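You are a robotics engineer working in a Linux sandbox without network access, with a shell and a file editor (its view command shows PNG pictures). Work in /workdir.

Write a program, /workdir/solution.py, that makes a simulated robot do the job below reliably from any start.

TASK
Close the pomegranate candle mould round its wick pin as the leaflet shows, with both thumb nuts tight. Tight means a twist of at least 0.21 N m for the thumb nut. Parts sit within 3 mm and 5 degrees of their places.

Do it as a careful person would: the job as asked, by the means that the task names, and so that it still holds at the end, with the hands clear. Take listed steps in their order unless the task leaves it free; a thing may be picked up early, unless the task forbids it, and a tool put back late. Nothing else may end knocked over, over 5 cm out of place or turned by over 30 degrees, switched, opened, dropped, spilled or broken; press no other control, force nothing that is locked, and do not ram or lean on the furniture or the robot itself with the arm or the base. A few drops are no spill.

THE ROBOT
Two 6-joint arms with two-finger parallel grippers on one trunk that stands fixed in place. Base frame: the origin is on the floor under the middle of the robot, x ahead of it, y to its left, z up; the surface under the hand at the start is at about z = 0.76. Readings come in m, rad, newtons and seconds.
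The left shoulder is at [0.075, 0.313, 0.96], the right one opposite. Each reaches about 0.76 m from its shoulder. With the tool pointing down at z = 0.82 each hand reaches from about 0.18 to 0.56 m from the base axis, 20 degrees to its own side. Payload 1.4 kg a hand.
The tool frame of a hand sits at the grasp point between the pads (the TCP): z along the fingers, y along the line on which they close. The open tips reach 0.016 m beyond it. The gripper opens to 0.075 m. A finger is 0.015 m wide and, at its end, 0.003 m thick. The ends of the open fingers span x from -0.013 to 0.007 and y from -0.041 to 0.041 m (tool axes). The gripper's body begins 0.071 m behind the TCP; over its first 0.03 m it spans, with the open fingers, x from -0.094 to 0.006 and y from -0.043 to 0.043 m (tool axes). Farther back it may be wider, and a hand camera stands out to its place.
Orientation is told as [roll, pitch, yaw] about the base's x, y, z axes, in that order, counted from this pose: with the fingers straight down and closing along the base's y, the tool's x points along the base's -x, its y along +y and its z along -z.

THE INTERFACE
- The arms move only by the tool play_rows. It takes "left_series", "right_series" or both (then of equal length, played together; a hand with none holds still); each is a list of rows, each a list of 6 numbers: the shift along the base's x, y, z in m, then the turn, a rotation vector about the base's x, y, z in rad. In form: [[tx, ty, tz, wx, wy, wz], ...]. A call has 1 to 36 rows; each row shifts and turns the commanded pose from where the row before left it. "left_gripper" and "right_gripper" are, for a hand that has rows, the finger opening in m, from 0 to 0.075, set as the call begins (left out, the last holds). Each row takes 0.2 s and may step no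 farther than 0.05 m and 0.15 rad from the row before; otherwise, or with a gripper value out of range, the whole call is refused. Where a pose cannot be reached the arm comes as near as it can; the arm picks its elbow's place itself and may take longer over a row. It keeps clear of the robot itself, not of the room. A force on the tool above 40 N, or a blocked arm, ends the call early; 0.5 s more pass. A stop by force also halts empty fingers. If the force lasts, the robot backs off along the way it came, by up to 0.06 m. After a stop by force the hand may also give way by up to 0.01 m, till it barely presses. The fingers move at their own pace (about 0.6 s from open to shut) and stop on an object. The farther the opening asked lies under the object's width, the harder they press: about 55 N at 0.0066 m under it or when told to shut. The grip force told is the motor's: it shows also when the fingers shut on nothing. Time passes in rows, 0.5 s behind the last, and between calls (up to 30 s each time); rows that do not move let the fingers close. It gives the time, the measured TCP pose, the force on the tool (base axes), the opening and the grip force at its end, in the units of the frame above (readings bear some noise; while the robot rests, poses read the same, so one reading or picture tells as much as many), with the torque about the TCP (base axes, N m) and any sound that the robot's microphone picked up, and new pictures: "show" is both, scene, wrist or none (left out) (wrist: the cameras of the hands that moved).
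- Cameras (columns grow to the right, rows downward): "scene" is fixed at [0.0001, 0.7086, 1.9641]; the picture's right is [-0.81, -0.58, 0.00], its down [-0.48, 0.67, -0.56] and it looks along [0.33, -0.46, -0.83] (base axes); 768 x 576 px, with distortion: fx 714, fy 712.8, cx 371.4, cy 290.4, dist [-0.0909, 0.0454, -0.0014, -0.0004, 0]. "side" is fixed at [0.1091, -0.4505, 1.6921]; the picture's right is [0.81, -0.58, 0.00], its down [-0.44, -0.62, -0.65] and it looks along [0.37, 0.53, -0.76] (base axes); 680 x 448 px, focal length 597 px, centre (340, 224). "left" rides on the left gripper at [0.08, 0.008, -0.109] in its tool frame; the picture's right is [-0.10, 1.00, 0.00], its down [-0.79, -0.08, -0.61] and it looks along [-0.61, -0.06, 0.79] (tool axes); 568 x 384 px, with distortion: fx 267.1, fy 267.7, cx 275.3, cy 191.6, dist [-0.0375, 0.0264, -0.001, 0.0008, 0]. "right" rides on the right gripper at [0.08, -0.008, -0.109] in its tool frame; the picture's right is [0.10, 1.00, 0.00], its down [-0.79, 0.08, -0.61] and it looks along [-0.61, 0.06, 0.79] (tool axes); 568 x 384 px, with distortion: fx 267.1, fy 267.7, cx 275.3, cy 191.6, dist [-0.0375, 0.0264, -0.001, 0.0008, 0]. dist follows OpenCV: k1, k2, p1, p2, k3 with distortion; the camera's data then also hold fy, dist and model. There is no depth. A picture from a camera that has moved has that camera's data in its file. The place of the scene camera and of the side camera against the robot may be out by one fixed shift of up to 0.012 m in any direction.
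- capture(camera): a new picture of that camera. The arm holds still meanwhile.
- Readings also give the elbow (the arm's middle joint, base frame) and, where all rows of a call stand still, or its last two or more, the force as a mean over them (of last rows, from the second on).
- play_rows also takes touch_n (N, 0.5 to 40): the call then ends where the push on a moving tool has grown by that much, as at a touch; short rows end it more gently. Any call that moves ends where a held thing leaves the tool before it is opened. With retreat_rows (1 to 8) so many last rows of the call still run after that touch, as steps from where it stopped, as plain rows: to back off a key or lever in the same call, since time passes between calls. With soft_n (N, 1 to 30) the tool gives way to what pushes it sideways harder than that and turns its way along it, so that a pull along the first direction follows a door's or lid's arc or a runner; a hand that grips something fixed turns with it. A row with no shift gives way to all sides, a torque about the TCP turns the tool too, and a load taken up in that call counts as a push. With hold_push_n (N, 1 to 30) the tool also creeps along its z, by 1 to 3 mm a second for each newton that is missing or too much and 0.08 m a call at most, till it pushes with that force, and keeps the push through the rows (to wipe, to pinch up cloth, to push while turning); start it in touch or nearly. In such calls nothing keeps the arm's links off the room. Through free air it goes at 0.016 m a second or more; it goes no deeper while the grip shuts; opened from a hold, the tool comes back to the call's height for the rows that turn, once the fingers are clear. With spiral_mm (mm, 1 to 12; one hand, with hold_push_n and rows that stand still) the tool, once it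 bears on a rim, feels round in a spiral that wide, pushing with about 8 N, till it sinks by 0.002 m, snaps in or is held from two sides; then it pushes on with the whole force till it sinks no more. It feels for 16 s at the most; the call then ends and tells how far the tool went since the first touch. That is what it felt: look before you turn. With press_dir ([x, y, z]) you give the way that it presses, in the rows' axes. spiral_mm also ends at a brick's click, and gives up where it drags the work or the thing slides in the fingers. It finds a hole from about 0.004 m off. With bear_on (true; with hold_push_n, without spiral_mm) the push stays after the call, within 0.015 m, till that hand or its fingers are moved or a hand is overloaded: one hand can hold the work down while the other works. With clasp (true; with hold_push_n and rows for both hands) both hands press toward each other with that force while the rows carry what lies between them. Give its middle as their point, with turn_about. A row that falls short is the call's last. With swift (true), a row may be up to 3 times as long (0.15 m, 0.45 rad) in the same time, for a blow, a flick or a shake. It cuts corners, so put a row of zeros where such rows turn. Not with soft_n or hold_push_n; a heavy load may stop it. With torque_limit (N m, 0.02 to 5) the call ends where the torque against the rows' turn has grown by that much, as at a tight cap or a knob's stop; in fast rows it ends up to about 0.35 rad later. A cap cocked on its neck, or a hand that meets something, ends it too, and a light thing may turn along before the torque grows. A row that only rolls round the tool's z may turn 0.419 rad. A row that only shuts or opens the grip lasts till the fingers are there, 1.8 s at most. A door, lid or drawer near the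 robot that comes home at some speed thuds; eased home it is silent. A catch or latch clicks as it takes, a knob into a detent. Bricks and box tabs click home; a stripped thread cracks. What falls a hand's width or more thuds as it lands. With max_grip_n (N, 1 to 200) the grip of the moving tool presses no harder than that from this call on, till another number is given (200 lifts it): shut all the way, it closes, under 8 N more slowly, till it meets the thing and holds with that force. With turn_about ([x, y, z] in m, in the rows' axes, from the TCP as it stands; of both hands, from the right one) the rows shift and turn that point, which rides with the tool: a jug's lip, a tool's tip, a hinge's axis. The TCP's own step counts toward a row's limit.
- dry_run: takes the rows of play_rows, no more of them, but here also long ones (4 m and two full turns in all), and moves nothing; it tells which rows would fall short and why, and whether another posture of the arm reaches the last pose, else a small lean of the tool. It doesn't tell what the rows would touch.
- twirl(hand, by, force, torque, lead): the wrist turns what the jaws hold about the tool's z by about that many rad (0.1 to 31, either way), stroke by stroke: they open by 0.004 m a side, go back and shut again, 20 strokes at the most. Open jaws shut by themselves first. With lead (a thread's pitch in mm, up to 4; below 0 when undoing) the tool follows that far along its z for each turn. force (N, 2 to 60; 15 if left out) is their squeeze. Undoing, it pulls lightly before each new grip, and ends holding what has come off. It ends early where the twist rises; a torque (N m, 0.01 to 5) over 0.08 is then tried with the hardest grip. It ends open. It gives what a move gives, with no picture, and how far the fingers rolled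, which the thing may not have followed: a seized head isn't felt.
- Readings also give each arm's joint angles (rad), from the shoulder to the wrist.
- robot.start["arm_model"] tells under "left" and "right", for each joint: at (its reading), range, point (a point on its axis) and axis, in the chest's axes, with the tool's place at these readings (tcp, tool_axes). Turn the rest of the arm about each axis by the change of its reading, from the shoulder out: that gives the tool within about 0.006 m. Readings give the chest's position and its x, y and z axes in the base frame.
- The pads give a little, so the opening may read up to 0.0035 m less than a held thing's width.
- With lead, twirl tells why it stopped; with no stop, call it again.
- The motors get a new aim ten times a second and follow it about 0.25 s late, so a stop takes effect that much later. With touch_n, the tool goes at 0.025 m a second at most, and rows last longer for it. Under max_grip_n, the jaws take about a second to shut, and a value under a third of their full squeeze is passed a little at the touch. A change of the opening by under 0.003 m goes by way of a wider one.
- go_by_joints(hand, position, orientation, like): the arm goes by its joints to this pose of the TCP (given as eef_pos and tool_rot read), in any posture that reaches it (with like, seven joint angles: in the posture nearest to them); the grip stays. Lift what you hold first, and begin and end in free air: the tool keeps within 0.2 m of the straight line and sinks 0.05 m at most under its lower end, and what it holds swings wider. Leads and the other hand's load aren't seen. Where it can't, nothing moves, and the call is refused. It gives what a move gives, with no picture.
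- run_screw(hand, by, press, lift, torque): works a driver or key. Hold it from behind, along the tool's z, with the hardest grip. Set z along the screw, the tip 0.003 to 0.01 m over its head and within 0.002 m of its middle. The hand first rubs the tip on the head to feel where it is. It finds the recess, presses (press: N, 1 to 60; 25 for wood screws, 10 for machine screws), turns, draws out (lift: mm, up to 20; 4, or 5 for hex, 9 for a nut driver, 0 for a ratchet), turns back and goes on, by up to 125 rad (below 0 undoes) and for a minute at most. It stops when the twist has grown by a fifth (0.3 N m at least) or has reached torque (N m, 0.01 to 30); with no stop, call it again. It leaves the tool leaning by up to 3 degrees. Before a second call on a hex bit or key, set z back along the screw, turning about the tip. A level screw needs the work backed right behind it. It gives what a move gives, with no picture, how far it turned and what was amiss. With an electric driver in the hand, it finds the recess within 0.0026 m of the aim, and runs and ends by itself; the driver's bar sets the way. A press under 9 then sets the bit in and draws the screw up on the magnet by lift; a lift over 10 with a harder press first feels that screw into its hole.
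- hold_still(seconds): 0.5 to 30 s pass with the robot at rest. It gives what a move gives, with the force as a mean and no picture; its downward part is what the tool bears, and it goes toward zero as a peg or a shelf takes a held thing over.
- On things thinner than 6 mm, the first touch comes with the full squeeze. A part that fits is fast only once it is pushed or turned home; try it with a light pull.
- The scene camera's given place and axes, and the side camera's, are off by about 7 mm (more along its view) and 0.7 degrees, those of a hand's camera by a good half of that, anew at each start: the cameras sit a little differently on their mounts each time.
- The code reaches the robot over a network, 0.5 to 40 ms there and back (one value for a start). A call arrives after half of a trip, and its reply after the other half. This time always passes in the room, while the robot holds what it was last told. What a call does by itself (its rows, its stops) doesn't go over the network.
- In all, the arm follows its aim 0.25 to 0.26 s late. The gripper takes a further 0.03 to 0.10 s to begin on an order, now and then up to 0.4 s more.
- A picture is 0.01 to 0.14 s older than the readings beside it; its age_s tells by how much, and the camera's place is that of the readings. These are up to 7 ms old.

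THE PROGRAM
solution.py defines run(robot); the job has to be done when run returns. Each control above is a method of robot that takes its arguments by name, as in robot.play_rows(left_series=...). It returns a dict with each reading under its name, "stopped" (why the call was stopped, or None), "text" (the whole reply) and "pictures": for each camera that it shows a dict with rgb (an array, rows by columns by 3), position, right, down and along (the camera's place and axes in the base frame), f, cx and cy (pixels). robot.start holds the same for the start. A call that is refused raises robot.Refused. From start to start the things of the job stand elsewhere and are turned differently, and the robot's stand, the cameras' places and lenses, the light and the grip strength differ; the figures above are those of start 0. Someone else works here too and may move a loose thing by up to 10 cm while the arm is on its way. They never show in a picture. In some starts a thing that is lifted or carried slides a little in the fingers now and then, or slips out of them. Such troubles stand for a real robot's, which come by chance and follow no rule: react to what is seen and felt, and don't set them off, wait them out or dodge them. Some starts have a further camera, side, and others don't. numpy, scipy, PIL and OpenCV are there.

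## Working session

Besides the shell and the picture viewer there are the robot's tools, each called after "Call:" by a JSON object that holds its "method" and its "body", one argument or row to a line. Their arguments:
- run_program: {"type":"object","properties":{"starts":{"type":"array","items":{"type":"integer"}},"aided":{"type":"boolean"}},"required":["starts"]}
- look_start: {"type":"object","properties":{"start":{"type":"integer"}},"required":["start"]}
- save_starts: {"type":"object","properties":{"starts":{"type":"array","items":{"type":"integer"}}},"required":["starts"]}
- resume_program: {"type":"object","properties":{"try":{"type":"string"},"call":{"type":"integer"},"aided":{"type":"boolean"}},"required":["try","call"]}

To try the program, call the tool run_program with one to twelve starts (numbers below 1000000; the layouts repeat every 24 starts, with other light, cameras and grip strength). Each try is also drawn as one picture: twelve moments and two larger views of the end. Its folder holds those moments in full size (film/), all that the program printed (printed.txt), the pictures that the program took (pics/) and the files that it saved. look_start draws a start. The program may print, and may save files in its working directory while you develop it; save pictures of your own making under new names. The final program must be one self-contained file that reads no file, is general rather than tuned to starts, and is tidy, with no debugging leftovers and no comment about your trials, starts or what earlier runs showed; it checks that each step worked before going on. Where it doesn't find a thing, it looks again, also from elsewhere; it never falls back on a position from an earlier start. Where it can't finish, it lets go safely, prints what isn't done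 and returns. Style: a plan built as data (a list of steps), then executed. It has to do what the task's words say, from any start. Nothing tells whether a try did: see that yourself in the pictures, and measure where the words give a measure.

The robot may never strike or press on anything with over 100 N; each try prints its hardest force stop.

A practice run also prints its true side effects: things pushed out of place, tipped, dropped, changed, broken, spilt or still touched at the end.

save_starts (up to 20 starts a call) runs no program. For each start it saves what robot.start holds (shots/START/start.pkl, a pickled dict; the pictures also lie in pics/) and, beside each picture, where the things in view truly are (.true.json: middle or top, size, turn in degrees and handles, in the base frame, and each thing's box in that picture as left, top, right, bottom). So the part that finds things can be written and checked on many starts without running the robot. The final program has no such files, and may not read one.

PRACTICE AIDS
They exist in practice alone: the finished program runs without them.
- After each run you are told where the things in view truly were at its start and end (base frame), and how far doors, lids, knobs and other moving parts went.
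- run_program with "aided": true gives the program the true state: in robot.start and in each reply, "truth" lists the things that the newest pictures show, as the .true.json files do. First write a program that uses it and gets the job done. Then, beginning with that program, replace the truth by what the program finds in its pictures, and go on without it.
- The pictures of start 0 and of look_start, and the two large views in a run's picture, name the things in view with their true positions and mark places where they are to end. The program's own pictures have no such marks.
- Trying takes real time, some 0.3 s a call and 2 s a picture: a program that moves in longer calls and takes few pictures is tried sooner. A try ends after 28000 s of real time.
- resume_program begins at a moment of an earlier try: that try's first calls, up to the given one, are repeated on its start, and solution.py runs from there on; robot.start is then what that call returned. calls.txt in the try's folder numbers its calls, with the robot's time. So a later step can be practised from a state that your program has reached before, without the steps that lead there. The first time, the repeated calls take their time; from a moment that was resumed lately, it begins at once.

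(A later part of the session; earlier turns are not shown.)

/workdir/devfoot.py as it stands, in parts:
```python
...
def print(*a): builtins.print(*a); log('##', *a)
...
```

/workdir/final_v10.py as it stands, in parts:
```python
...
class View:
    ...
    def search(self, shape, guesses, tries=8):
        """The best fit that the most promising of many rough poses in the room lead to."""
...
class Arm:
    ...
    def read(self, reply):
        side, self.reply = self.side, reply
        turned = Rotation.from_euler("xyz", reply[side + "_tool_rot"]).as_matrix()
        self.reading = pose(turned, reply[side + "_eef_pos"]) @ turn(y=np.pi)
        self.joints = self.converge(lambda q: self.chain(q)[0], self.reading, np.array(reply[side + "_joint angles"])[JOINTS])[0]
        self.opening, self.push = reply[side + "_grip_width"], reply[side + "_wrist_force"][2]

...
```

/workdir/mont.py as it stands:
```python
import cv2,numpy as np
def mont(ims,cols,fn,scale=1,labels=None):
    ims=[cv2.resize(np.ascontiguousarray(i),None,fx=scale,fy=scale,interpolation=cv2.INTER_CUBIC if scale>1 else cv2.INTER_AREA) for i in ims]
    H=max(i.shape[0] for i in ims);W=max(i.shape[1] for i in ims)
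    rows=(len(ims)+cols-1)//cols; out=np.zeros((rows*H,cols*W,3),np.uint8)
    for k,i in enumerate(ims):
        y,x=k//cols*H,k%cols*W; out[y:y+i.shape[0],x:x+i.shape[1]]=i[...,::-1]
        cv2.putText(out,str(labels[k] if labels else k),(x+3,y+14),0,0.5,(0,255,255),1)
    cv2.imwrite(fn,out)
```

View /workdir/v/a.png

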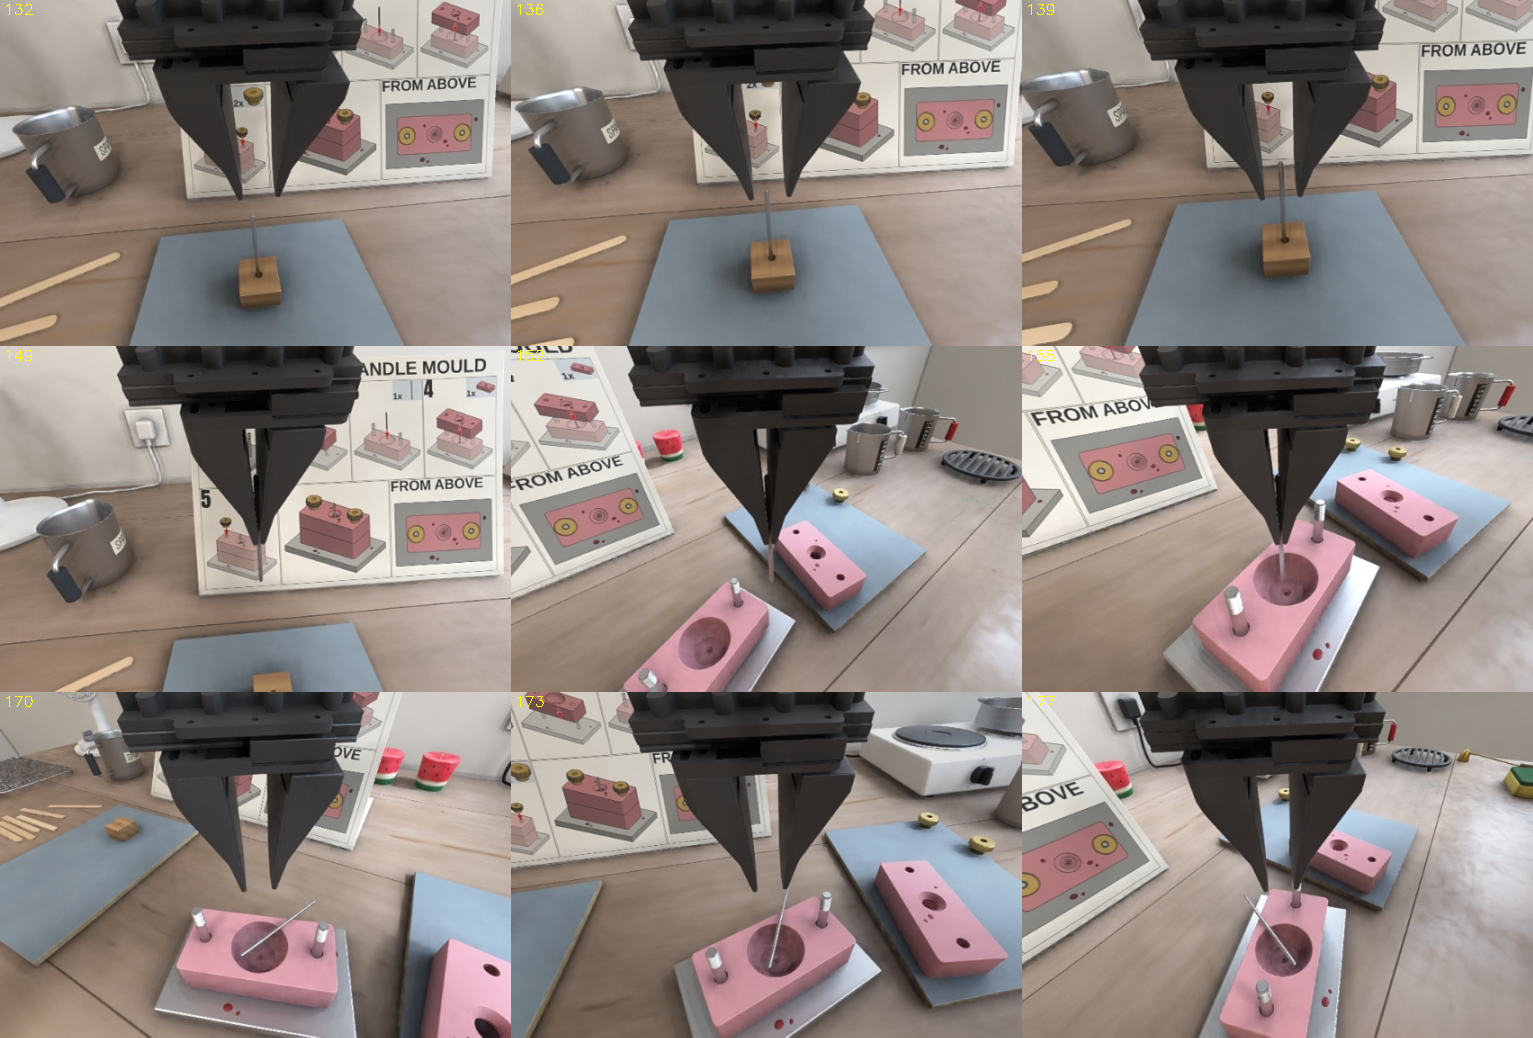

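```bash
cd /workdir; sed -n 150,230p src/30_vision.py; cat > xpin.py <<'E'

# ---- dev: only up to the pin
_mp = make_plan
def make_plan(job):
    return _mp(job)[:7]
TRIES = 3
E
sh mk.sh xpin.py
```

```text
        info = info[:6, :6] - np.outer(info[6, :6], info[6, :6]) / (info[6, 6] + held[6, 6])
        match = (share.sum() + spot_share.sum()) / (shown.sum() + 10 * len(spots))
        return Fit(T, info, match, shown.sum() / max(unscreened(shape, points, inv(T)[:3, 3]).sum(), 10))

    def patches(self, colour, size):
        """Places on the table where there is a patch of this colour and about this area."""
        mask = np.uint8(self.colours[colour] & ~self.hidden & ~self.known)
        _, _, stats, middles = cv2.connectedComponentsWithStats(cv2.morphologyEx(mask, cv2.MORPH_OPEN, np.ones((3, 3), np.uint8)))
        places = [self.on_level(pixel, PATCH_LEVEL) for pixel in middles[1:]]
        return [place for place, area in zip(places, stats[1:, 4])
                if 0.15 < area * (self.distance(place) / self.focal[0]) ** 2 / size < 5]

    def lying_pins(self, place):
        """Level poses round the place, the clearest first, where a line of the pin's length is lighter or of another hue."""
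        reach, length = 120, int(PIN_LENGTH)
        size, found = 2 * reach + 1, []
        grid = np.c_[np.mgrid[:size, :size].reshape(2, -1).T - reach, np.zeros(size ** 2)] * MM
        pixels = np.float32(self.project(apply(inv(self.camera), place + grid))).reshape(size, size, 2)
        tints = np.log(cv2.remap(self.smooth, pixels, None, cv2.INTER_LINEAR) + 12)
        light = tints.mean(2, keepdims=True)
        from_above = np.dstack([light, 4 * (tints - light)]), np.float32(self.free(pixels))
        for angle in np.arange(0, 180, 2.0):
            turning = cv2.getRotationMatrix2D((reach, reach), -angle, 1)
            image, shown = (cv2.blur(cv2.warpAffine(layer, turning, (size, size)), (1, 5)) for layer in from_above)
            left, right = np.roll(image, 4, 1), np.roll(image, -4, 1)
            change = np.maximum(image - (left + right) / 2, (0, -9, -9, -9))
            contrast = np.maximum(norm(change, axis=2) - norm(left - right, axis=2) / 2, 0)
            rod = cv2.dilate(contrast / (contrast + 0.08), np.ones((1, 2)))
            rod = cv2.blur(np.where(cv2.erode(shown, np.ones((1, 9))) > 0.9, rod, 0.15), (1, length // 4))
            body = np.array([np.roll(rod, round(length * part / 8), 0) for part in (-3, -1, 1, 3)])
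            ends = np.array([np.roll(cv2.dilate(rod, np.ones((1, 9))), round(length * part / 8), 0) for part in (-5.4, 5.4)])
            score = (body.mean(0) + body.min(0)) / 2 - (ends.mean(0) + ends.max(0)) / 2
            x, y = np.subtract(np.unravel_index(score.argmax(), score.shape), reach) * MM
            found.append((score.max(), shift(*place) @ turn(z=angle * DEG) @ shift(x - length / 2 * MM, y) @ turn(y=np.pi / 2)))
        return [T for score, T in sorted(found, key=lambda item: -item[0]) if score > PIN_SHOWS]

    def standing_pin(self, T, leans):
        """For each lean of a pin that stands at the pose T: how much its upper half differs from both sides of it."""
        heights = np.arange(44, PIN_LENGTH - 1) * MM
        axes = np.c_[leans, np.ones(len(leans))][:, None] * (heights[:, None] - 5 * MM) + (0, 0, 5 * MM)
        aside = unit(np.cross((0, 0, 1), inv(T)[:3, 3])) * MM
        pixels = [np.float32(self.project(apply(T, axes + step * aside))) for step in (-2.6, -0.7, 0.7, 2.6)]
        left, *inner, right = (cv2.remap(self.smooth, row, None, cv2.INTER_CUBIC) for row in pixels)
        return (ridge_between(left, np.mean(inner, 0), right) * self.free(pixels[1])).mean(1)

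    def distance(self, place):
        return norm(place - self.camera[:3, 3])

    def slide(self, shape, T):
        """The pose T, slid over the picture to where the grain suits its edges best, and a score for that."""
        points, pixels, normals = (values[::2] for values in self.lay(shape, T))
        stride = int(np.clip(np.ptp(pixels, axis=0).max() / 60, 0, 3)) + 1
        if stride not in self.grains:
            self.grains[stride] = cv2.GaussianBlur(self.grains[0], (0, 0), 0.5 + 0.6 * stride)
        slides = np.mgrid[-12:13, -12:13].reshape(2, -1).T * stride
        probes, (nx, ny) = pixels + slides[:, None], normals.T
        suits = (self.at(self.grains[stride], probes) * np.c_[nx * nx - ny * ny, 2 * nx * ny]).sum(2)
        scores = (suits * self.free(probes) * unscreened(shape, points, inv(T)[:3, 3])).mean(1) * stride ** 0.5
        middle = shape.middle(T)
        way = self.ray(self.project(middle) + slides[scores.argmax()])
        return scores.max(), shift(*way * middle[2] / way[2] - middle) @ T

    def search(self, shape, guesses, tries=8):
        """The best fit that the most promising of many rough poses in the room lead to."""
        ranked = sorted((self.slide(shape, inv(self.camera) @ T) for T in guesses), key=lambda item: -item[0])
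        fits = [self.fit(shape, T, stiffness(10, 5), 7) for _, T in ranked[:tries]]
        ways = spins(2 if len(shape.drops) else 1)
        fits = [self.fit(shape, fit.pose @ way, stiffness(10, 5), 2) for fit in fits if fit.match for way in ways]
        fits = [fit for fit in fits if fit.seen > 0.4 and self.coloured(shape, fit.pose) > 0.55]
        return max(fits, key=lambda fit: fit.match, default=NO_FIT)

    def coloured(self, shape, T):
        """How much more of the shape's picture has its colour than of the band round it."""
        if not shape.colour:
            return 1.0
        inside, near, far = (self.outline([apply(T, shape.hull)], margin) & ~self.hidden for margin in (0, 2, 7))
        band, colour = far & ~near & ~self.known, self.colours[shape.colour]
        return (colour & inside).sum() / (inside.sum() + 1) - (colour & band).sum() / (band.sum() + 1)
```

Call:
{"method": "run_program", "body": {
  "starts": [408],
  "aided": true
}}

```text
start 408: the program ran to its end; ended at 493 s after 304 calls; force stops 0; side effects: none; picture: runs/043_start408/film.png
truly, at the start (base frame, m): mould clamp plate middle [0.455, 0.072, 0.803], turned -72.0 degrees; lower mould half middle [0.559, 0.291, 0.786], turned 146.0 degrees; wick pin middle [0.55, 0.372, 0.816], turned -90.0 degrees; upper mould half middle [0.475, -0.09, 0.784], turned 172.0 degrees; thumb nut middle [0.561, -0.244, 0.778], turned -61.0 degrees; thumb nut middle [0.635, -0.217, 0.778], turned -33.0 degrees; sponge middle [0.225, -0.53, 0.776]; candle snuffer middle [0.258, -0.67, 0.775], turned 174.0 degrees; trivet middle [0.45, -0.61, 0.769], turned -85.0 degrees; craft stick middle [0.47, 0.585, 0.761], turned -92.0 degrees; craft stick middle [0.482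, 0.574, 0.761], turned -91.0 degrees; lower mould board middle [0.489, 0.371, 0.775], turned -89.0 degrees; craft stick middle [0.497, 0.591, 0.761], turned -90.0 degrees; craft stick middle [0.512, 0.569, 0.761], turned -88.0 degrees; steel wax pitcher middle [0.613, -0.426, 0.808], turned 60.0 degrees; craft stick middle [0.537, 0.597, 0.761], turned -81.0 degrees
truly, at the end (base frame, m): mould clamp plate middle [0.455, 0.072, 0.803], turned -72.0 degrees; lower mould half middle [0.454, 0.072, 0.791], turned 108.0 degrees; wick pin middle [0.453, 0.073, 0.819], turned -132.0 degrees; upper mould half middle [0.475, -0.09, 0.784], turned 172.0 degrees; thumb nut middle [0.561, -0.244, 0.778], turned -61.0 degrees; thumb nut middle [0.635, -0.217, 0.778], turned -33.0 degrees; sponge middle [0.225, -0.53, 0.776]; lower mould board middle [0.489, 0.371, 0.775], turned -89.0 degrees; trivet middle [0.45, -0.61, 0.769], turned -85.0 degrees; candle snuffer middle [0.258, -0.67, 0.775], turned 174.0 degrees; craft stick middle [0.47, 0.585, 0.761], turned -92.0 degrees; craft stick middle [0.482, 0.574, 0.761], turned -91.0 degrees; craft stick middle [0.512, 0.569, 0.761], turned -88.0 degrees; craft stick middle [0.497, 0.591, 0.761], turned -90.0 degrees; steel wax pitcher middle [0.613, -0.426, 0.808], turned 60.0 degrees; craft stick middle [0.537, 0.597, 0.761], turned -81.0 degrees
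truly, parts that move: left hot plate heat dial turns from 210 (shut) to 0 (open) degrees: 210 at the start, 210 to 210 on the way, 210 at the end
To stand the wick pin in the lower half: the wick pin keeps leaning.
The wick pin stands within 2.5 degrees of upright.
The mould is closed and both thumb nuts are tight.
04:53:12 calls 304 pics 76 real 396s (moves 296, pics 47)
```

```bash
cd /workdir; grep -n "stands\|touch\|##\|held" runs/043_start408/log.txt | cut -c1-170 | tail -22; cat > solution.py <<'E'
def run(robot):
    s = robot.start
    print({k: s[k] for k in s if k.startswith('left_') and 'joint' not in k})
    r = robot.capture(camera='left')
    for t in r.get('truth', []):
        if t['name'] in ('wick pin', 'lower mould half'): print(t)
    robot.capture(camera='scene')
E
```

```text
86:[83]     held m0.77 [-1.  -0.2  0.2 -0.2 -0.2  0. ] w57.9 err[ 2.  -6.3  0.2] tilt 0.6/1
88:[86]     held m0.80 [-1.  -0.   0.1 -0.4 -0.1 -0.2] w57.9 err[ 1.4 -3.3  0.8] tilt 1.1/2
92:[91]     held m0.80 [-0.8  0.  -0.1 -0.3 -0.  -0.1] w57.9 err[ 0.1 -5.5  0.6] tilt 0.5/1
97:[95]  touch [0. 0.] [-0.4  1.3 61.6] entry 71
124:[123]     held m0.80 [-0.1 -0.   0.1  0.1  0.  -0. ] w1.9 err[ 5.5 -5.1 -0.9] tilt 6.7/7
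126:[126]     held m0.78 [-0.1 -0.1 -0.2 -0.1 -0.1  0. ] w1.9 err[ 3.  -3.6  1.2] tilt 0.2/1
131:[131]     held m0.72 [-0.2  0.  -0.  -0.1 -0.2  0. ] w1.9 err[ 3.4 -6.6 -1.1] tilt 0.1/0
137:[135]  touch [0. 0.] [ 0.8 -0.4  2.8] entry 10
151:[151]  stands True [-2.6  1.2] err[ 2.6 -5.9  0.2] tilt 2.9/2 [-1.  1.] scores 0.60 0.78 0.80 0.86
175:[177]  stands True [ 0.2 -2.8] err[ 2.2 -6.   0.6] tilt 2.8/3 [ 0. -2.] scores 0.52 0.68 0.77 0.79
199:[203]  stands True [-3.3 -0.1] err[ 2.4 -6.3  0.3] tilt 3.3/3 [-2.  0.] scores 0.37 0.80 0.80 0.86
223:[228]  stands True [ 2.1 -2.9] err[ 2.4 -7.  -0.1] tilt 3.6/4 [ 2. -2.] scores 0.66 0.77 0.83 0.88
247:[253]  stands True [-3.5 -0.5] err[ 3.4 -6.4  0.5] tilt 3.6/3 [-2. -1.] scores 0.36 0.78 0.79 0.88
271:[278]  stands True [ 2.3 -3.3] err[ 3.8 -6.8  0.3] tilt 4.1/4 [ 2. -2.] scores 0.58 0.78 0.83 0.88
283:[291] ## To stand the wick pin in the lower half: the wick pin keeps leaning.
296:[303]  stands True [-1.9  1.6] err[ 4.3 -6.5 -0.3] tilt 2.5/2 [-1.  1.] scores 0.51 0.75 0.82 0.88
297:[303] ## The wick pin stands within 2.5 degrees of upright.
299:[304] ## The mould is closed and both thumb nuts are tight.
300:[304] ## 04:53:12 calls 304 pics 76 real 396s (moves 296, pics 47)
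```

Call:
{"method": "resume_program", "body": {
  "try": "042_start408",
  "call": 136,
  "aided": true
}}

```text
start 408: the program ran to its end; ended at 237 s after 2 calls; force stops 0; side effects: mould pin is still touched; picture: runs/044_start408/film.png
truly, at the start (base frame, m): mould clamp plate middle [0.455, 0.072, 0.803], turned -72.0 degrees; lower mould half middle [0.559, 0.291, 0.786], turned 146.0 degrees; wick pin middle [0.55, 0.372, 0.816], turned -90.0 degrees; upper mould half middle [0.475, -0.09, 0.784], turned 172.0 degrees; thumb nut middle [0.561, -0.244, 0.778], turned -61.0 degrees; thumb nut middle [0.635, -0.217, 0.778], turned -33.0 degrees; sponge middle [0.225, -0.53, 0.776]; candle snuffer middle [0.258, -0.67, 0.775], turned 174.0 degrees; trivet middle [0.45, -0.61, 0.769], turned -85.0 degrees; craft stick middle [0.47, 0.585, 0.761], turned -92.0 degrees; craft stick middle [0.482, 0.574, 0.761], turned -91.0 degrees; lower mould board middle [0.489, 0.371, 0.775], turned -89.0 degrees; craft stick middle [0.497, 0.591, 0.761], turned -90.0 degrees; craft stick middle [0.512, 0.569, 0.761], turned -88.0 degrees; steel wax pitcher middle [0.613, -0.426, 0.808], turned 60.0 degrees; craft stick middle [0.537, 0.597, 0.761], turned -81.0 degrees
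truly, at the end (base frame, m): mould clamp plate middle [0.455, 0.072, 0.803], turned -72.0 degrees; lower mould half middle [0.455, 0.073, 0.791], turned 108.0 degrees; wick pin middle [0.45, 0.075, 0.831], turned -123.0 degrees; upper mould half middle [0.475, -0.09, 0.784], turned 172.0 degrees; thumb nut middle [0.561, -0.244, 0.778], turned -61.0 degrees; thumb nut middle [0.635, -0.217, 0.778], turned -33.0 degrees; upper mould board middle [0.526, -0.148, 0.764], turned -91.0 degrees; sponge middle [0.225, -0.53, 0.776]; lower mould board middle [0.489, 0.371, 0.775], turned -89.0 degrees; trivet middle [0.45, -0.61, 0.769], turned -85.0 degrees; candle snuffer middle [0.258, -0.67, 0.775], turned 174.0 degrees; mould leaflet middle [0.772, 0.242, 0.893], turned -91.0 degrees; steel wax pitcher middle [0.613, -0.426, 0.808], turned 60.0 degrees; steel wax pitcher middle [0.599, -0.637, 0.808], turned 30.0 degrees
truly, parts that move: left hot plate heat dial turns from 210 (shut) to 0 (open) degrees: 210 at the start, 210 to 210 on the way, 210 at the end
{'left_eef_pos': [0.4547, 0.0782, 0.8421], 'left_tool_rot': [-0.003, -0.106, -0.578], 'left_wrist_force': [-0.8, 0.2, 5.0], 'left_torque': [0.03, 0.02, 0.03], 'left_grip_width': 0.0016, 'left_finger_force': 55.3, 'left_elbow': [0.2546, 0.192, 1.1292]}
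{'name': 'lower mould half', 'centre': [0.455, 0.073, 0.791], 'size': [0.122, 0.058, 0.034], 'yaw': 108.0, 'tilt': 0, 'foot_top_z': [0.774, 0.808]}
{'name': 'wick pin', 'centre': [0.45, 0.075, 0.831], 'size': [0.003, 0.003, 0.085], 'yaw': -123.0, 'tilt': 6, 'foot_top_z': [0.789, 0.874]}
```

```bash
cd /workdir; ls runs/044_start408/pics; cat > solution.py <<'E'
def run(robot):
    s = robot.start
    print({k: s[k] for k in s if k.startswith('left_') and 'joint' not in k})
    r = robot.capture(camera='left')
    for t in r.get('truth', []):
        if t['name'] in ('wick pin',): print(t)
E
```

```text
165_left.json
165_left.png
166_scene.json
166_scene.png
```

Call:
{"method": "resume_program", "body": {
  "try": "042_start408",
  "call": 134,
  "aided": true
}}

```text
start 408: the program ran to its end; ended at 233 s after 1 calls; force stops 0; side effects: mould pin is still touched; picture: runs/045_start408/film.png
truly, at the start (base frame, m): mould clamp plate middle [0.455, 0.072, 0.803], turned -72.0 degrees; lower mould half middle [0.559, 0.291, 0.786], turned 146.0 degrees; wick pin middle [0.55, 0.372, 0.816], turned -90.0 degrees; upper mould half middle [0.475, -0.09, 0.784], turned 172.0 degrees; thumb nut middle [0.561, -0.244, 0.778], turned -61.0 degrees; thumb nut middle [0.635, -0.217, 0.778], turned -33.0 degrees; sponge middle [0.225, -0.53, 0.776]; candle snuffer middle [0.258, -0.67, 0.775], turned 174.0 degrees; trivet middle [0.45, -0.61, 0.769], turned -85.0 degrees; craft stick middle [0.47, 0.585, 0.761], turned -92.0 degrees; craft stick middle [0.482, 0.574, 0.761], turned -91.0 degrees; lower mould board middle [0.489, 0.371, 0.775], turned -89.0 degrees; craft stick middle [0.497, 0.591, 0.761], turned -90.0 degrees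; craft stick middle [0.512, 0.569, 0.761], turned -88.0 degrees; steel wax pitcher middle [0.613, -0.426, 0.808], turned 60.0 degrees; craft stick middle [0.537, 0.597, 0.761], turned -81.0 degrees
truly, at the end (base frame, m): mould clamp plate middle [0.455, 0.072, 0.803], turned -72.0 degrees; lower mould half middle [0.455, 0.073, 0.791], turned 108.0 degrees; wick pin middle [0.449, 0.075, 0.842], turned -123.0 degrees; upper mould half middle [0.475, -0.09, 0.784], turned 172.0 degrees; thumb nut middle [0.561, -0.244, 0.778], turned -61.0 degrees; thumb nut middle [0.635, -0.217, 0.778], turned -33.0 degrees; upper mould board middle [0.526, -0.148, 0.764], turned -91.0 degrees; sponge middle [0.225, -0.53, 0.776]; lower mould board middle [0.489, 0.371, 0.775], turned -89.0 degrees; trivet middle [0.45, -0.61, 0.769], turned -85.0 degrees; candle snuffer middle [0.258, -0.67, 0.775], turned 174.0 degrees; mould leaflet middle [0.772, 0.242, 0.893], turned -91.0 degrees; steel wax pitcher middle [0.613, -0.426, 0.808], turned 60.0 degrees; steel wax pitcher middle [0.599, -0.637, 0.808], turned 30.0 degrees
truly, parts that move: left hot plate heat dial turns from 210 (shut) to 0 (open) degrees: 210 at the start, 210 to 210 on the way, 210 at the end
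{'left_eef_pos': [0.4539, 0.0777, 0.854], 'left_tool_rot': [-0.005, -0.101, -0.579], 'left_wrist_force': [2.8, -1.2, 0.5], 'left_torque': [0.05, 0.03, 0.01], 'left_grip_width': 0.0016, 'left_finger_force': 55.3, 'left_elbow': [0.2536, 0.193, 1.1302]}
{'name': 'wick pin', 'centre': [0.449, 0.075, 0.842], 'size': [0.003, 0.003, 0.085], 'yaw': -123.0, 'tilt': 7, 'foot_top_z': [0.8, 0.885]}
```

Call:
{"method": "resume_program", "body": {
  "try": "043_start408",
  "call": 136,
  "aided": true
}}

```text
start 408: the program ran to its end; ended at 234 s after 1 calls; force stops 0; side effects: mould pin is still touched; picture: runs/046_start408/film.png
truly, at the start (base frame, m): mould clamp plate middle [0.455, 0.072, 0.803], turned -72.0 degrees; lower mould half middle [0.559, 0.291, 0.786], turned 146.0 degrees; wick pin middle [0.55, 0.372, 0.816], turned -90.0 degrees; upper mould half middle [0.475, -0.09, 0.784], turned 172.0 degrees; thumb nut middle [0.561, -0.244, 0.778], turned -61.0 degrees; thumb nut middle [0.635, -0.217, 0.778], turned -33.0 degrees; sponge middle [0.225, -0.53, 0.776]; candle snuffer middle [0.258, -0.67, 0.775], turned 174.0 degrees; trivet middle [0.45, -0.61, 0.769], turned -85.0 degrees; craft stick middle [0.47, 0.585, 0.761], turned -92.0 degrees; craft stick middle [0.482, 0.574, 0.761], turned -91.0 degrees; lower mould board middle [0.489, 0.371, 0.775], turned -89.0 degrees; craft stick middle [0.497, 0.591, 0.761], turned -90.0 degrees; craft stick middle [0.512, 0.569, 0.761], turned -88.0 degrees; steel wax pitcher middle [0.613, -0.426, 0.808], turned 60.0 degrees; craft stick middle [0.537, 0.597, 0.761], turned -81.0 degrees
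truly, at the end (base frame, m): mould clamp plate middle [0.455, 0.072, 0.803], turned -72.0 degrees; lower mould half middle [0.454, 0.072, 0.791], turned 108.0 degrees; wick pin middle [0.454, 0.073, 0.819], turned -132.0 degrees; upper mould half middle [0.475, -0.09, 0.784], turned 172.0 degrees; thumb nut middle [0.561, -0.244, 0.778], turned -61.0 degrees; thumb nut middle [0.635, -0.217, 0.778], turned -33.0 degrees; upper mould board middle [0.526, -0.148, 0.764], turned -91.0 degrees; sponge middle [0.225, -0.53, 0.776]; lower mould board middle [0.489, 0.371, 0.775], turned -89.0 degrees; trivet middle [0.45, -0.61, 0.769], turned -85.0 degrees; candle snuffer middle [0.258, -0.67, 0.775], turned 174.0 degrees; mould leaflet middle [0.772, 0.242, 0.893], turned -91.0 degrees; steel wax pitcher middle [0.613, -0.426, 0.808], turned 60.0 degrees; steel wax pitcher middle [0.599, -0.637, 0.808], turned 30.0 degrees
truly, parts that move: left hot plate heat dial turns from 210 (shut) to 0 (open) degrees: 210 at the start, 210 to 210 on the way, 210 at the end
{'left_eef_pos': [0.4583, 0.0742, 0.8299], 'left_tool_rot': [-0.002, -0.223, -0.578], 'left_wrist_force': [1.6, -0.5, 0.9], 'left_torque': [0.06, 0.03, 0.02], 'left_grip_width': 0.0018, 'left_finger_force': 55.3, 'left_elbow': [0.2396, 0.2, 1.1472]}
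{'name': 'wick pin', 'centre': [0.454, 0.073, 0.819], 'size': [0.003, 0.003, 0.085], 'yaw': -132.0, 'tilt': 0, 'foot_top_z': [0.776, 0.861]}
```

```bash
cd /workdir; cp final_v10.py solution.py; cat > s4.py <<'E'
import glob,re,numpy as np
n=0;rows=[];ms=[]
for f in sorted(glob.glob('runs/0[234]*_*/log.txt')):
    L=open(f).read().split('\n'); cur=[]
    for l in L+['grasp']:
        g=re.search(r'held m(\S+) \[(.*?)\] w(\S+) ?(err\[(.*?)\] tilt (\S+)/(\S+))?',l)
        if g and float(g[3])<4:
            cur.append((l.split()[0],float(g[1]),np.array(g[2].split(),float),np.array(g[5].split(),float) if g[4] else None,g[6],g[7]))
        elif 'grasp' in l and cur:
            rows.append((f.split('/')[1],cur)); cur=[]
print(len(rows), 'aided', sum(r[1][0][3] is not None for r in rows))
ms=np.array([c[1] for r in rows for c in r[1]]); print('match pct',np.percentile(ms,[0,1,5,25,50,75]))
for f,cur in rows:
    big=any(abs(c[2][[0,2]]).max()>1.8 or abs(c[2][4])>1.5 or c[1]<0.55 for c in cur)
    e=[c[3] for c in cur if c[3] is not None]
    odd=any(c[3] is not None and (abs(c[3][2])>3.5 or (c[5] not in ('None',None) and abs(float(c[4])-float(c[5]))>2.5 and float(c[4])<60)) for c in cur)
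    if big or odd:
        print(f,'BIG' if big else '','ODD' if odd else '')
        for c in cur: print('     ',c[0],c[1],c[2][[0,2,4]],c[3],c[4],c[5])
E
python3 s4.py | head -150
```

```text
131 aided 131
match pct [0.   0.   0.   0.47 0.74 0.81]
022_start1  ODD
      [154] 0.76 [-0.1  0.  -0.1] [-2.5 26.3 -5.2] 2.0 1
      [157] 0.69 [0.3 0.1 0.1] [ 4.  24.6 -4.7] 0.2 1
      [162] 0.66 [ 0.2  0.  -0.1] [ 4.8 22.7 -5. ] 0.4 1
022_start11  ODD
      [156] 0.64 [ 1.6 -0.1  0.6] [-2.  18.2 -3.7] 2.2 2
      [159] 0.86 [-0.7 -0.2 -0.4] [ 6.7 13.9 -0.7] 1.8 2
      [164] 0.79 [-0.8 -0.2 -0.3] [ 9.9 12.1  1.2] 0.5 1
022_start13 BIG 
      [155] 0.82 [-1.5 -0.  -0.6] [ 2.  -7.8 -1.2] 1.6 2
      [158] 0.56 [-1.4 -0.1 -0.7] [-1.6 -3.   0.2] 0.3 1
      [163] 0.48 [-0.1 -0.2  0. ] [-1.6 -4.2 -0.4] 0.6 1
022_start16 BIG 
      [144] 0.75 [1.9 0.3 0.8] [  8.5 -10.9  -3. ] 0.9 1
      [147] 0.82 [1.8 0.3 0.8] [ 3.  -7.7 -0.8] 0.7 0
      [152] 0.76 [2.  0.1 0.9] [ 1.3 -6.8 -1.3] 0.7 0
022_start19 BIG ODD
      [124] 0.84 [ 1.3 -0.   0.6] [-15.6  28.8  -1.4] 1.6 3
      [127] 0.67 [ 2.4 -0.2  1.1] [-7.8 28.   0.4] 0.0 3
      [132] 0.79 [2.6 0.  1.2] [-8.5 25.4 -0.4] 0.5 3
022_start2  ODD
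      [144] 0.75 [0.1 0.2 0.1] [ 4.8  2.4 -5. ] 0.7 2
      [147] 0.81 [-0.4  0.1 -0.1] [ 9.3  3.2 -3.4] 0.8 1
      [153] 0.75 [0. 0. 0.] [16.2 -0.9 -0.4] 5.4 1
      [160] 0.75 [0. 0. 0.] [11.1  0.2 -6.2] 0.7 6
022_start3 BIG 
      [123] 0.47 [0.3 0.  0.1] [ 0.6 -1.6  1.1] 12.5 13
      [126] 0.16 [0.3 0.  0.1] [-10.8   0.2  -0.8] 0.8 1
      [131] 0.46 [3.1 0.7 1.4] [-11.9  -3.4  -0.6] 1.5 1
022_start5 BIG 
      [123] 0.87 [-1.6 -0.5 -0.8] [ -9.5 -12.4  -2.8] 11.8 13
      [126] 0.72 [-1.6 -0.5 -0.8] [-16.9  -1.2   2.1] 0.4 1
      [131] 0.52 [-1.3 -0.5 -0.7] [-19.3  -2.7  -0.5] 0.7 2
022_start6  ODD
      [245] 0.63 [0. 0. 0.] [-4.9 19.7 -4.7] 4.5 1
      [249] 0.63 [ 0. -0.  0.] [-5.9  8.7 -3.6] 0.6 5
      [254] 0.63 [0. 0. 0.] [-0.7 11.4 -9.8] 0.4 5
      [264] 0.61 [1.7 0.3 0.7] [ 1.3 13.  -9.5] 1.8 6
022_start7 BIG ODD
      [162] 0.0 [0. 0. 0.] [-0.9  1.2 -0.1] 0.9 2
      [165] 0.0 [0. 0. 0.] [-0.6  3.   2.3] 0.6 1
      [170] 0.46 [0. 0. 0.] [  1.5   1.1 -10. ] 5.4 1
023_start17 BIG 
      [123] 0.74 [0.4 0.2 0.2] [-10.    2.7  -0.8] 0.9 1
      [126] 0.43 [0.4 0.2 0.2] [-8.9  1.6  0.7] 0.9 1
      [132] 0.51 [-0.8 -0.3 -0.4] [-8.4  0.3  1.9] 1.1 1
023_start18 BIG 
      [143] 0.87 [-1.9 -0.3 -0.9] [-6.   7.9 -1.5] 2.2 2
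      [146] 0.76 [-1.9 -0.4 -0.9] [-3.1  5.9 -0.5] 0.2 1
      [151] 0.65 [0.4 0.1 0.2] [-3.4  6.2 -2.6] 1.1 1
023_start20 BIG 
      [176] 0.81 [ 0.6 -0.   0.2] [ 22.6 -18.    0.8] 1.6 2
      [180] 0.49 [-0.6  0.1 -0.2] [ 20.7 -22.5   2.4] 7.9 9
      [186] 0.76 [ 0.8 -0.1  0.3] [ 12.8 -17.2  -2.6] 0.9 1
      [193] 0.75 [ 0.7 -0.1  0.3] [ 11.  -16.9  -0.8] 0.7 1
023_start23 BIG 
      [146] 0.7 [-0.1  0.  -0.1] [ 4.3 10.7  1. ] 5.2 4
      [149] 0.85 [-0.1  0.  -0.1] [6.5 9.3 1.2] 0.5 2
      [154] 0.47 [0.3 0.  0.2] [ 8.9 10.2  0.6] 0.3 2
026_start1  ODD
      [140] 0.77 [ 0.7 -0.1  0.2] [ 7.8  2.8 -3.6] 4.0 3
      [143] 0.83 [ 0.7 -0.1  0.2] [ 8.8  2.1 -2.9] 0.1 1
      [148] 0.79 [ 0.8 -0.1  0.2] [ 8.4  1.2 -3. ] 0.1 1
      [155] 0.74 [ 0.9 -0.2  0.2] [10.3  2.2 -1.3] 0.3 1
026_start11  ODD
      [155] 0.78 [-0.2 -0.2 -0.1] [ 4.8 12.5 -4.6] 1.8 3
      [158] 0.86 [-0.2 -0.2 -0.1] [10.5  7.7 -1.4] 0.7 1
      [163] 0.86 [-0.1 -0.2 -0. ] [10.3  6.9 -2. ] 0.3 1
030_start1 BIG ODD
      [402] 0.0 [0. 0. 0.] [ 8.9  3.9 -1.1] 89.3 90
      [405] 0.43 [0. 0. 0.] [  2.4 -16.6  -0.8] 5.0 0
      [410] 0.13 [0. 0. 0.] [  4.6 -16.4  -2.5] 0.4 5
      [417] 0.08 [0. 0. 0.] [  4.4 -13.   -1.2] 2.0 4
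      [424] 0.06 [0. 0. 0.] [  2.9 -14.8  -0.6] 0.7 1
      [431] 0.06 [0. 0. 0.] [  4.  -13.1  -1.3] 0.4 1
      [438] 0.05 [0. 0. 0.] [  2.9 -12.8  -1.1] 0.3 2
      [445] 0.07 [0. 0. 0.] [  2.7 -13.5  -1. ] 0.0 1
      [452] 0.12 [0. 0. 0.] [  2.5 -15.1  -0.9] 0.8 1
      [459] 0.1 [0. 0. 0.] [  3.6 -13.7  -1. ] 0.6 3
      [466] 0.08 [0. 0. 0.] [  3.2 -14.3  -1.6] 0.5 2
      [473] 0.18 [0. 0. 0.] [  4.4 -13.   -1. ] 0.4 2
      [480] 0.12 [0. 0. 0.] [  2.9 -13.6  -0.8] 0.6 2
      [489] 0.68 [0. 0. 0.] [ -1.7 -32.6   1.4] 8.6 1
      [494] 0.06 [0. 0. 0.] [ -2.3 -33.   -5.1] 0.3 10
030_start1 BIG 
      [574] 0.0 [0. 0. 0.] [ 9.   5.5 -0.9] 100.5 79
      [577] 0.0 [0. 0. 0.] [ 6.7  0.8 -2. ] 179.8 1
      [582] 0.0 [0. 0. 0.] [ 6.1 -0.2 -2.5] 179.6 1
      [589] 0.0 [0. 0. 0.] [ 6.5  1.1 -1.4] 178.9 2
030_start28  ODD
      [175] 0.83 [0.6 0.1 0.3] [19.3 -5.5 -1. ] 1.3 3
      [178] 0.85 [0.7 0.1 0.3] [14.1 -8.1  4.9] 0.6 4
030_start3 BIG 
      [124] 0.66 [3.5 0.2 1.5] [-3.4 -0.1  2.4] 1.0 2
030_start4 BIG ODD
      [160] 0.69 [ 0.5 -0.2  0.3] [12.8 -7.8 40.2] 1.6 2
      [164] 0.71 [ 0.7 -0.2  0.4] [ 8.3 -6.9 41.2] 0.7 2
      [169] 0.68 [ 1.2 -0.5  0.8] [ 13.5 -12.2  36. ] 3.8 16
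      [179] 0.68 [ 1.5 -0.6  1. ] [ 20.  -18.2  27. ] 8.6 37
      [187] 0.65 [ 0.6 -0.2  0.6] [ 19.8 -18.1  34.5] 7.8 29
      [195] 0.62 [ 0.5 -0.2  0.5] [ 17.8 -15.4  32.3] 7.0 26
      [203] 0.61 [ 0.5 -0.2  0.5] [ 17.5 -15.9  31.7] 7.5 26
      [211] 0.62 [ 0.2 -0.1  0.4] [ 16.8 -14.6  30.7] 6.7 25
      [220] 0.58 [ 0.2 -0.1  0.3] [ 11.3 -11.5  24.4] 5.1 24
      [228] 0.65 [ 1.5 -0.6  0.9] [ 12.9 -13.2  29.4] 5.1 21
      [235] 0.71 [ 1.4 -0.5  0.9] [ 7.5 -8.5 25. ] 3.5 17
      [243] 0.64 [ 1.  -0.4  0.6] [ 8.5 -9.8 29.9] 3.0 11
      [251] 0.65 [ 1.  -0.4  0.6] [ 9.7 -9.7 29.3] 2.3 10
      [261] 0.7 [ 0.7 -0.3  0.4] [ 10.7 -11.   30.6] 2.3 11
      [266] 0.63 [ 1.7 -0.6  1. ] [ 14.9 -13.9  24.7] 2.9 24
      [273] 0.67 [ 1.1 -0.4  0.7] [ 18.3 -17.7  20.4] 5.2 37
      [281] 0.64 [-0.1 -0.2  0.2] [ 16.5 -16.5  23.9] 5.8 29
      [289] 0.63 [ 2.8 -0.1  1.5] [ 17.  -15.8  18.8] 3.5 35
      [296] 0.61 [ 0.3 -0.2  0.4] [ 11.4 -13.7  17.6] 3.8 30
      [304] 0.62 [-0.2 -0.2  0.2] [ 15.2 -14.8  21.6] 5.2 30
      [311] 0.48 [ 0.2 -0.1  0.3] [  8.6 -11.2  16.8] 2.0 29
      [319] 0.46 [ 0.4 -0.1  0.3] [ 11.6 -13.7  19.1] 3.7 31
      [326] 0.54 [ 1.5 -0.6  0.9] [  6.2 -10.1  16.3] 2.3 29
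      [334] 0.44 [ 0.4 -0.1  0.3] [ 11.6 -12.9  16.8] 3.7 33
      [341] 0.62 [ 1.4 -0.5  0.6] [  6.8 -11.   15.6] 2.1 32
030_start4 BIG 
      [471] 0.0 [0. 0. 0.] [ 6.  -6.1 -0.9] 93.7 90
      [474] 0.0 [0. 0. 0.] [ 6.7 -9.8  0.9] 178.2 175
      [479] 0.0 [0. 0. 0.] [  8.8 -10.2   2.3] 178.9 175
      [486] 0.0 [0. 0. 0.] [ 14.4 -11.6   3.2] 179.7 170
      [493] 0.0 [0. 0. 0.] [ 14.6 -11.8   3.1] 179.4 167
      [500] 0.0 [0. 0. 0.] [ 15.4 -12.3   2.3] 179.1 165
      [507] 0.0 [0. 0. 0.] [ 14.9 -12.5   2.3] 179.4 166
      [514] 0.0 [0. 0. 0.] [ 14.5 -12.7   2.3] 179.1 166
      [521] 0.0 [0. 0. 0.] [ 14.3 -13.5   2.7] 179.2 168
      [528] 0.0 [0. 0. 0.] [ 15.5 -12.4   2. ] 179.3 165
      [535] 0.0 [0. 0. 0.] [ 14.8 -12.3   2.2] 178.7 166
      [542] 0.0 [0. 0. 0.] [ 15.2 -11.8   1.5] 179.3 166
      [549] 0.0 [0. 0. 0.] [ 14.9 -12.2   2.4] 178.8 167
      [558] 0.0 [0. 0. 0.] [ 13.7 -14.3   2.5] 178.7 166
      [563] 0.0 [0. 0. 0.] [ 14.8 -15.2   2.2] 179.1 166
      [570] 0.0 [0. 0. 0.] [ 14.  -13.7   2.4] 179.6 166
      [577] 0.0 [0. 0. 0.] [ 14.1 -13.1   2.8] 179.4 166
      [584] 0.0 [0. 0. 0.] [ 14.2 -13.    1.9] 179.4 166
      [591] 0.0 [0. 0. 0.] [ 13.8 -13.3   2.3] 179.5 167
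      [598] 0.0 [0. 0. 0.] [ 14.6 -14.2   3. ] 179.5 166
      [605] 0.0 [0. 0. 0.] [ 14.1 -14.1   2.1] 179.3 167
      [612] 0.0 [0. 0. 0.] [ 14.3 -13.    2.2] 179.2 166
      [619] 0.0 [0. 0. 0.] [ 14.1 -13.1   1.7] 179.5 167
      [626] 0.0 [0. 0. 0.] [ 14.9 -13.1   1.6] 179.6 167
      [633] 0.0 [0. 0. 0.] [ 14.6 -14.2   1.9] 179.4 166
030_start9 BIG 
      [181] 0.75 [3.3 0.1 1.5] [-0.9  6.4 -2. ] 3.7 3
```

```bash
cd /workdir; sed -i "s#glob.glob('runs/0\[234\]\*_\*/log.txt')#glob.glob('runs/03[3-9]_*/log.txt')+glob.glob('runs/04*_*/log.txt')#; s/for c in cur: print/for c in cur[:5]: print/; s/or c\[1\]<0.55 for/or 0<c[1]<0.5 for/; s/\[\[0,2\]\]).max()>1.8 or abs(c\[2\]\[4\])>1.5/[[0,2]]).max()>3 or abs(c[2][4])>2/; s/abs(c\[3\]\[2\])>3.5/abs(c[3][2])>5/" s4.py; python3 s4.py | head -90; grep -c "" /dev/null; grep -h "wick pin" runs/03[3-9]_*/log.txt runs/04*_*/log.txt | grep "## To" | sed 's/^\[[0-9]*\]//' | sort | uniq -c
```

```text
66 aided 66
match pct [0.   0.   0.   0.   0.74 0.82]
033_start11  ODD
      [205] 0.0 [0. 0. 0.] [ 3.8 10.6 -0.6] 90.3 90
      [209] 0.0 [0. 0. 0.] [7.8 7.9 5.9] 0.5 180
      [214] 0.0 [0. 0. 0.] [8.6 7.  3.5] 0.3 180
033_start12  ODD
      [171] 0.0 [0. 0. 0.] [-6.9 -7.3 -1.9] 100.0 101
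      [175] 0.0 [0. 0. 0.] [ 3.5 -4.2 10. ] 178.9 179
      [180] 0.0 [0. 0. 0.] [ 1.2 -8.   9.4] 179.9 178
      [187] 0.0 [0. 0. 0.] [ 1.4 -6.5  9. ] 179.3 179
      [194] 0.0 [0. 0. 0.] [ 0.2 -6.3  8.8] 179.5 179
033_start12  ODD
      [376] 0.0 [0. 0. 0.] [-1.9 -4.5 -0.1] 90.4 90
      [379] 0.0 [0. 0. 0.] [-0.5 -5.4  2. ] 0.8 180
      [384] 0.0 [0. 0. 0.] [-1.6 -7.4  3. ] 0.5 179
      [391] 0.0 [0. 0. 0.] [-0.3 -5.2  2.3] 1.1 179
      [398] 0.0 [0. 0. 0.] [ 1.7 -4.9  1.6] 0.5 174
033_start12  ODD
      [543] 0.0 [0. 0. 0.] [-8.8 -7.7  2.9] 97.2 101
      [547] 0.0 [0. 0. 0.] [-7.4 -2.3  9.1] 179.6 175
      [552] 0.0 [0. 0. 0.] [-4.7 -4.5 10.6] 179.5 175
      [559] 0.0 [0. 0. 0.] [-3.2 -5.4  9.2] 179.4 179
      [566] 0.0 [0. 0. 0.] [-3.  -5.3  8.8] 179.5 179
033_start21 BIG ODD
      [236] 0.72 [ 0.3 -0.   0.2] [ 2.6 -2.3  4.7] 92.2 90
      [239] 0.65 [ 0.4 -0.9  0.5] [ 4.5 -2.6  2.3] 1.2 178
      [242] 0.7 [ 0.4 -0.8  0.4] [ 5.4 -0.2  1.3] 1.0 178
      [245] 0.75 [ 0.5 -1.2  0.7] [4.3 0.3 2.5] 43.4 139
      [250] 0.74 [ 2.1 -1.7  1.3] [ 5.  -2.9  1.9] 0.7 178
033_start3  ODD
      [156] 0.0 [0. 0. 0.] [-5.   2.8 -9.3] 94.4 89
      [160] 0.0 [0. 0. 0.] [3.  9.1 5.5] 179.8 174
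      [165] 0.0 [0. 0. 0.] [1.9 7.1 1.5] 179.8 174
      [172] 0.0 [0. 0. 0.] [1.3 6.7 0.2] 178.9 175
      [179] 0.0 [0. 0. 0.] [ 1.3  6.5 -0.4] 179.9 174
033_start3 BIG ODD
      [367] 0.64 [ 0.5 -0.6  0.3] [-6.6 -0.4  2.9] 91.7 90
      [370] 0.83 [ 0.3 -0.4  0.2] [-6.7  2.5  0.2] 0.5 178
      [373] 0.75 [ 0.4 -0.4  0.1] [-6.9  4.  -0.3] 0.0 178
      [376] 0.53 [ 0.4 -0.6  0.2] [-6.3  2.4  2.2] 42.9 138
      [381] 0.51 [ 0.6 -0.8  0.5] [-7.3  1.4  0.4] 0.8 179
033_start4  ODD
      [193] 0.79 [-0.2 -0.2 -0.1] [22.1 -9.   5.3] 3.6 3
      [196] 0.83 [-0.2 -0.2 -0.1] [ 18.7 -12.   14.3] 0.1 3
      [199] 0.83 [-0.2 -0.2 -0.1] [ 5.8 -4.8  1.8] 0.4 1
      [204] 0.76 [-0.2 -0.3 -0.1] [ 6.6 -8.2 -0.4] 0.1 0
033_start8  ODD
      [204] 0.0 [0. 0. 0.] [ 7.9 -3.2  0.9] 89.1 90
      [207] 0.0 [0. 0. 0.] [ 8.5 -2.   1.2] 0.5 179
      [212] 0.0 [0. 0. 0.] [ 8.3 -4.2  2.1] 0.6 179
036_start254  ODD
      [171] 0.68 [ 1.9 -0.2  0.8] [ 1.4  8.6 -5.5] 5.4 3
      [174] 0.83 [-0.7 -0.3 -0.3] [ 2.7  2.1 -2.7] 1.2 3
      [179] 0.8 [-0.5 -0.5 -0.2] [ 4.8  2.8 -1.9] 0.5 1
036_start259  ODD
      [124] 0.81 [1.1 0.1 0.5] [ 7.7 -0.2 -2.5] 1.4 3
      [127] 0.85 [1.7 0.1 0.7] [ 6.5 -0.5 -1.2] 0.6 3
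      [132] 0.85 [1.7 0.1 0.7] [ 8.  -0.1  0.1] 0.2 3
036_start261  ODD
      [144] 0.86 [-0.5  0.  -0.3] [ 4.5 -2.  -2.3] 0.5 2
      [147] 0.73 [-0.5  0.2 -0.3] [ 4.  -0.8 -1.1] 0.2 3
      [152] 0.7 [-0.2 -0.1 -0. ] [ 2.8 -2.7 -0. ] 0.4 3
038_start4  ODD
      [186] 0.84 [ 0.6 -0.1  0.3] [ 0.3 -8.  -5.7] 2.4 2
      [189] 0.84 [ 0.6 -0.1  0.2] [ 7.3 -7.7  1.1] 0.1 0
      [194] 0.71 [ 0.5 -0.3  0.2] [ 6.1 -7.8  0.3] 0.2 1
040_start291 BIG 
      [123] 0.83 [-0.5 -0.1 -0.3] [ 0.3 -0.3  1.6] 2.5 2
      [126] 0.49 [ 0.2 -0.1  0.2] [-8.4  0.3  0.5] 1.0 2
      [131] 0.78 [-0.6 -0.2 -0.4] [-8.3 -0.5 -0.9] 0.7 1
040_start294  ODD
      [160] 0.79 [ 0.1  0.  -0. ] [ 1.3 14.9  2.3] 1.3 3
      [163] 0.74 [ 0.1  0.1 -0.1] [ 5.2 12.9  1.9] 0.4 3
      [168] 0.78 [ 0.  -0.1 -0.1] [ 5.6 11.4  2.5] 0.2 4
041_start16 BIG 
      [140] 0.66 [3.5 0.6 1.6] [ 2.6 -1.3 -1.3] 1.7 1
      [143] 0.84 [0.9 0.2 0.4] [ 4.2 -0.9  1.5] 0.7 0
      [148] 0.73 [0.9 0.1 0.4] [ 3.4 -2.2  2.4] 0.3 1
      [155] 0.71 [1.  0.1 0.4] [ 2.5 -3.8  3.8] 0.5 0
      [162] 0.72 [1.  0.1 0.5] [ 2.4 -3.6  2.9] 0.1 0
041_start292  ODD
      [185] 0.84 [ 1.4 -0.1  0.6] [19.5 -6.   4.6] 1.8 2
      [189] 0.82 [ 1.3 -0.1  0.5] [ 20.4 -10.9  16.6] 0.2 4
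      [192] 0.81 [ 1.5 -0.1  0.7] [ 7.  -3.9  1.4] 0.5 1
      [197] 0.83 [ 1.5 -0.1  0.7] [ 7.2 -7.3 -0.5] 0.1 1
041_start328  ODD
      [139] 0.76 [1.1 0.2 0.5] [ 3.5 -4.3 -2. ] 1.2 1
      [142] 0.84 [-0.8 -0.1 -0.4] [ 3.5 -3.9  0.2] 0.6 0
      [147] 0.78 [0. 0. 0.] [ 1.8 -5.2 -4.1] 6.0 1
0
      3  ## To stand the wick pin in the lower half: the fingers missed the wick pin.
      3  ## To stand the wick pin in the lower half: the wick pin doesn't go into its place.
      1  ## To stand the wick pin in the lower half: the wick pin is nowhere to be seen.
      2  ## To stand the wick pin in the lower half: the wick pin isn't in the mould.
      2  ## To stand the wick pin in the lower half: the wick pin keeps leaning.
      9  ## To stand the wick pin in the lower half: the wick pin slipped out of the fingers.
```

```bash
cd /workdir; grep "grasp wick" runs/043_start408/log.txt; cat r1.py | head -30; cat runs/042_start408/pics/149_left.json | head -c 900; ls shots | head -3; ls shots/408 2>/dev/null
```

```text
[105]  grasp wick pin left lean15 [ 0.  0. 55.] (0, 0.02) 1.6s
import sys,pickle,cv2,numpy as np
from lib import *
from mont import mont
np.set_printoptions(precision=1,suppress=True,linewidth=200)
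class S(Scene):
    def __init__(s): s.plate=Thing(PLATE); s.plate.place=shift(.44,.02,.76); s.things=[]
s=S()
def loadv(f):
    d=pickle.load(open(f,'rb')); v=View(d['p']); v.camera=d['cam']; v.hidden=d['hidden']; return v,d['truth']
def over(v,sh,T,c,r=36,k=6):
    u=v.project(sh.middle(T)).astype(int); P,px,n=v.lay(sh,T)
    im=cv2.copyMakeBorder(v.rgb,r,r,r,r,0)[u[1]:u[1]+2*r,u[0]:u[0]+2*r]; im=cv2.resize(im,None,fx=k,fy=k,interpolation=cv2.INTER_CUBIC); a=im.copy()
    for q in px: cv2.circle(im,tuple(((q-u+r+.5)*k).astype(int)),2,c,-1)
    return a[::-1,::-1].copy(),im[::-1,::-1].copy()
if __name__=='__main__':
    ims,tags=[],[]
    for n in sys.argv[2:]:
        v,tr=loadv(f'runs/{sys.argv[1]}/v{n}.pkl')
        t=[t for t in tr if t['name']=='thumb nut' and t['centre'][0]>.7][0]; print(t)
        p=min(v.patches('yellow',PATCH_AREAS['yellow']),key=lambda p:norm(p-t['centre']))
        fits=s.recognise(v,p,'yellow'); k,f=max(fits.items(),key=lambda i:i[1].match)
        T=v.camera@f.pose; print(n,k[1],'%.2f'%f.match,NUT.middle(T)/MM,'tilt',tilt(T)/DEG,'dist',v.distance(p))
        ims+=over(v,NUT,f.pose,(0,255,0)); tags+=[n,'%.2f'%f.match]
    mont(ims,4,'v/a.png',.85,tags)
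{"position": [0.465, 0.3843, 1.0153], "right": [0.1014, 0.9943, 0.0323], "down": [0.5587, -0.0837, 0.8251], "along": [0.8232, -0.0656, -0.564], "f": 267.1, "cx": 275.3, "cy": 191.6, "fy": 267.7, "dist": [-0.0375, 0.0264, -0.001, 0.0008, 0], "model": "radial", "age_s": 0.018}0
1
10
```

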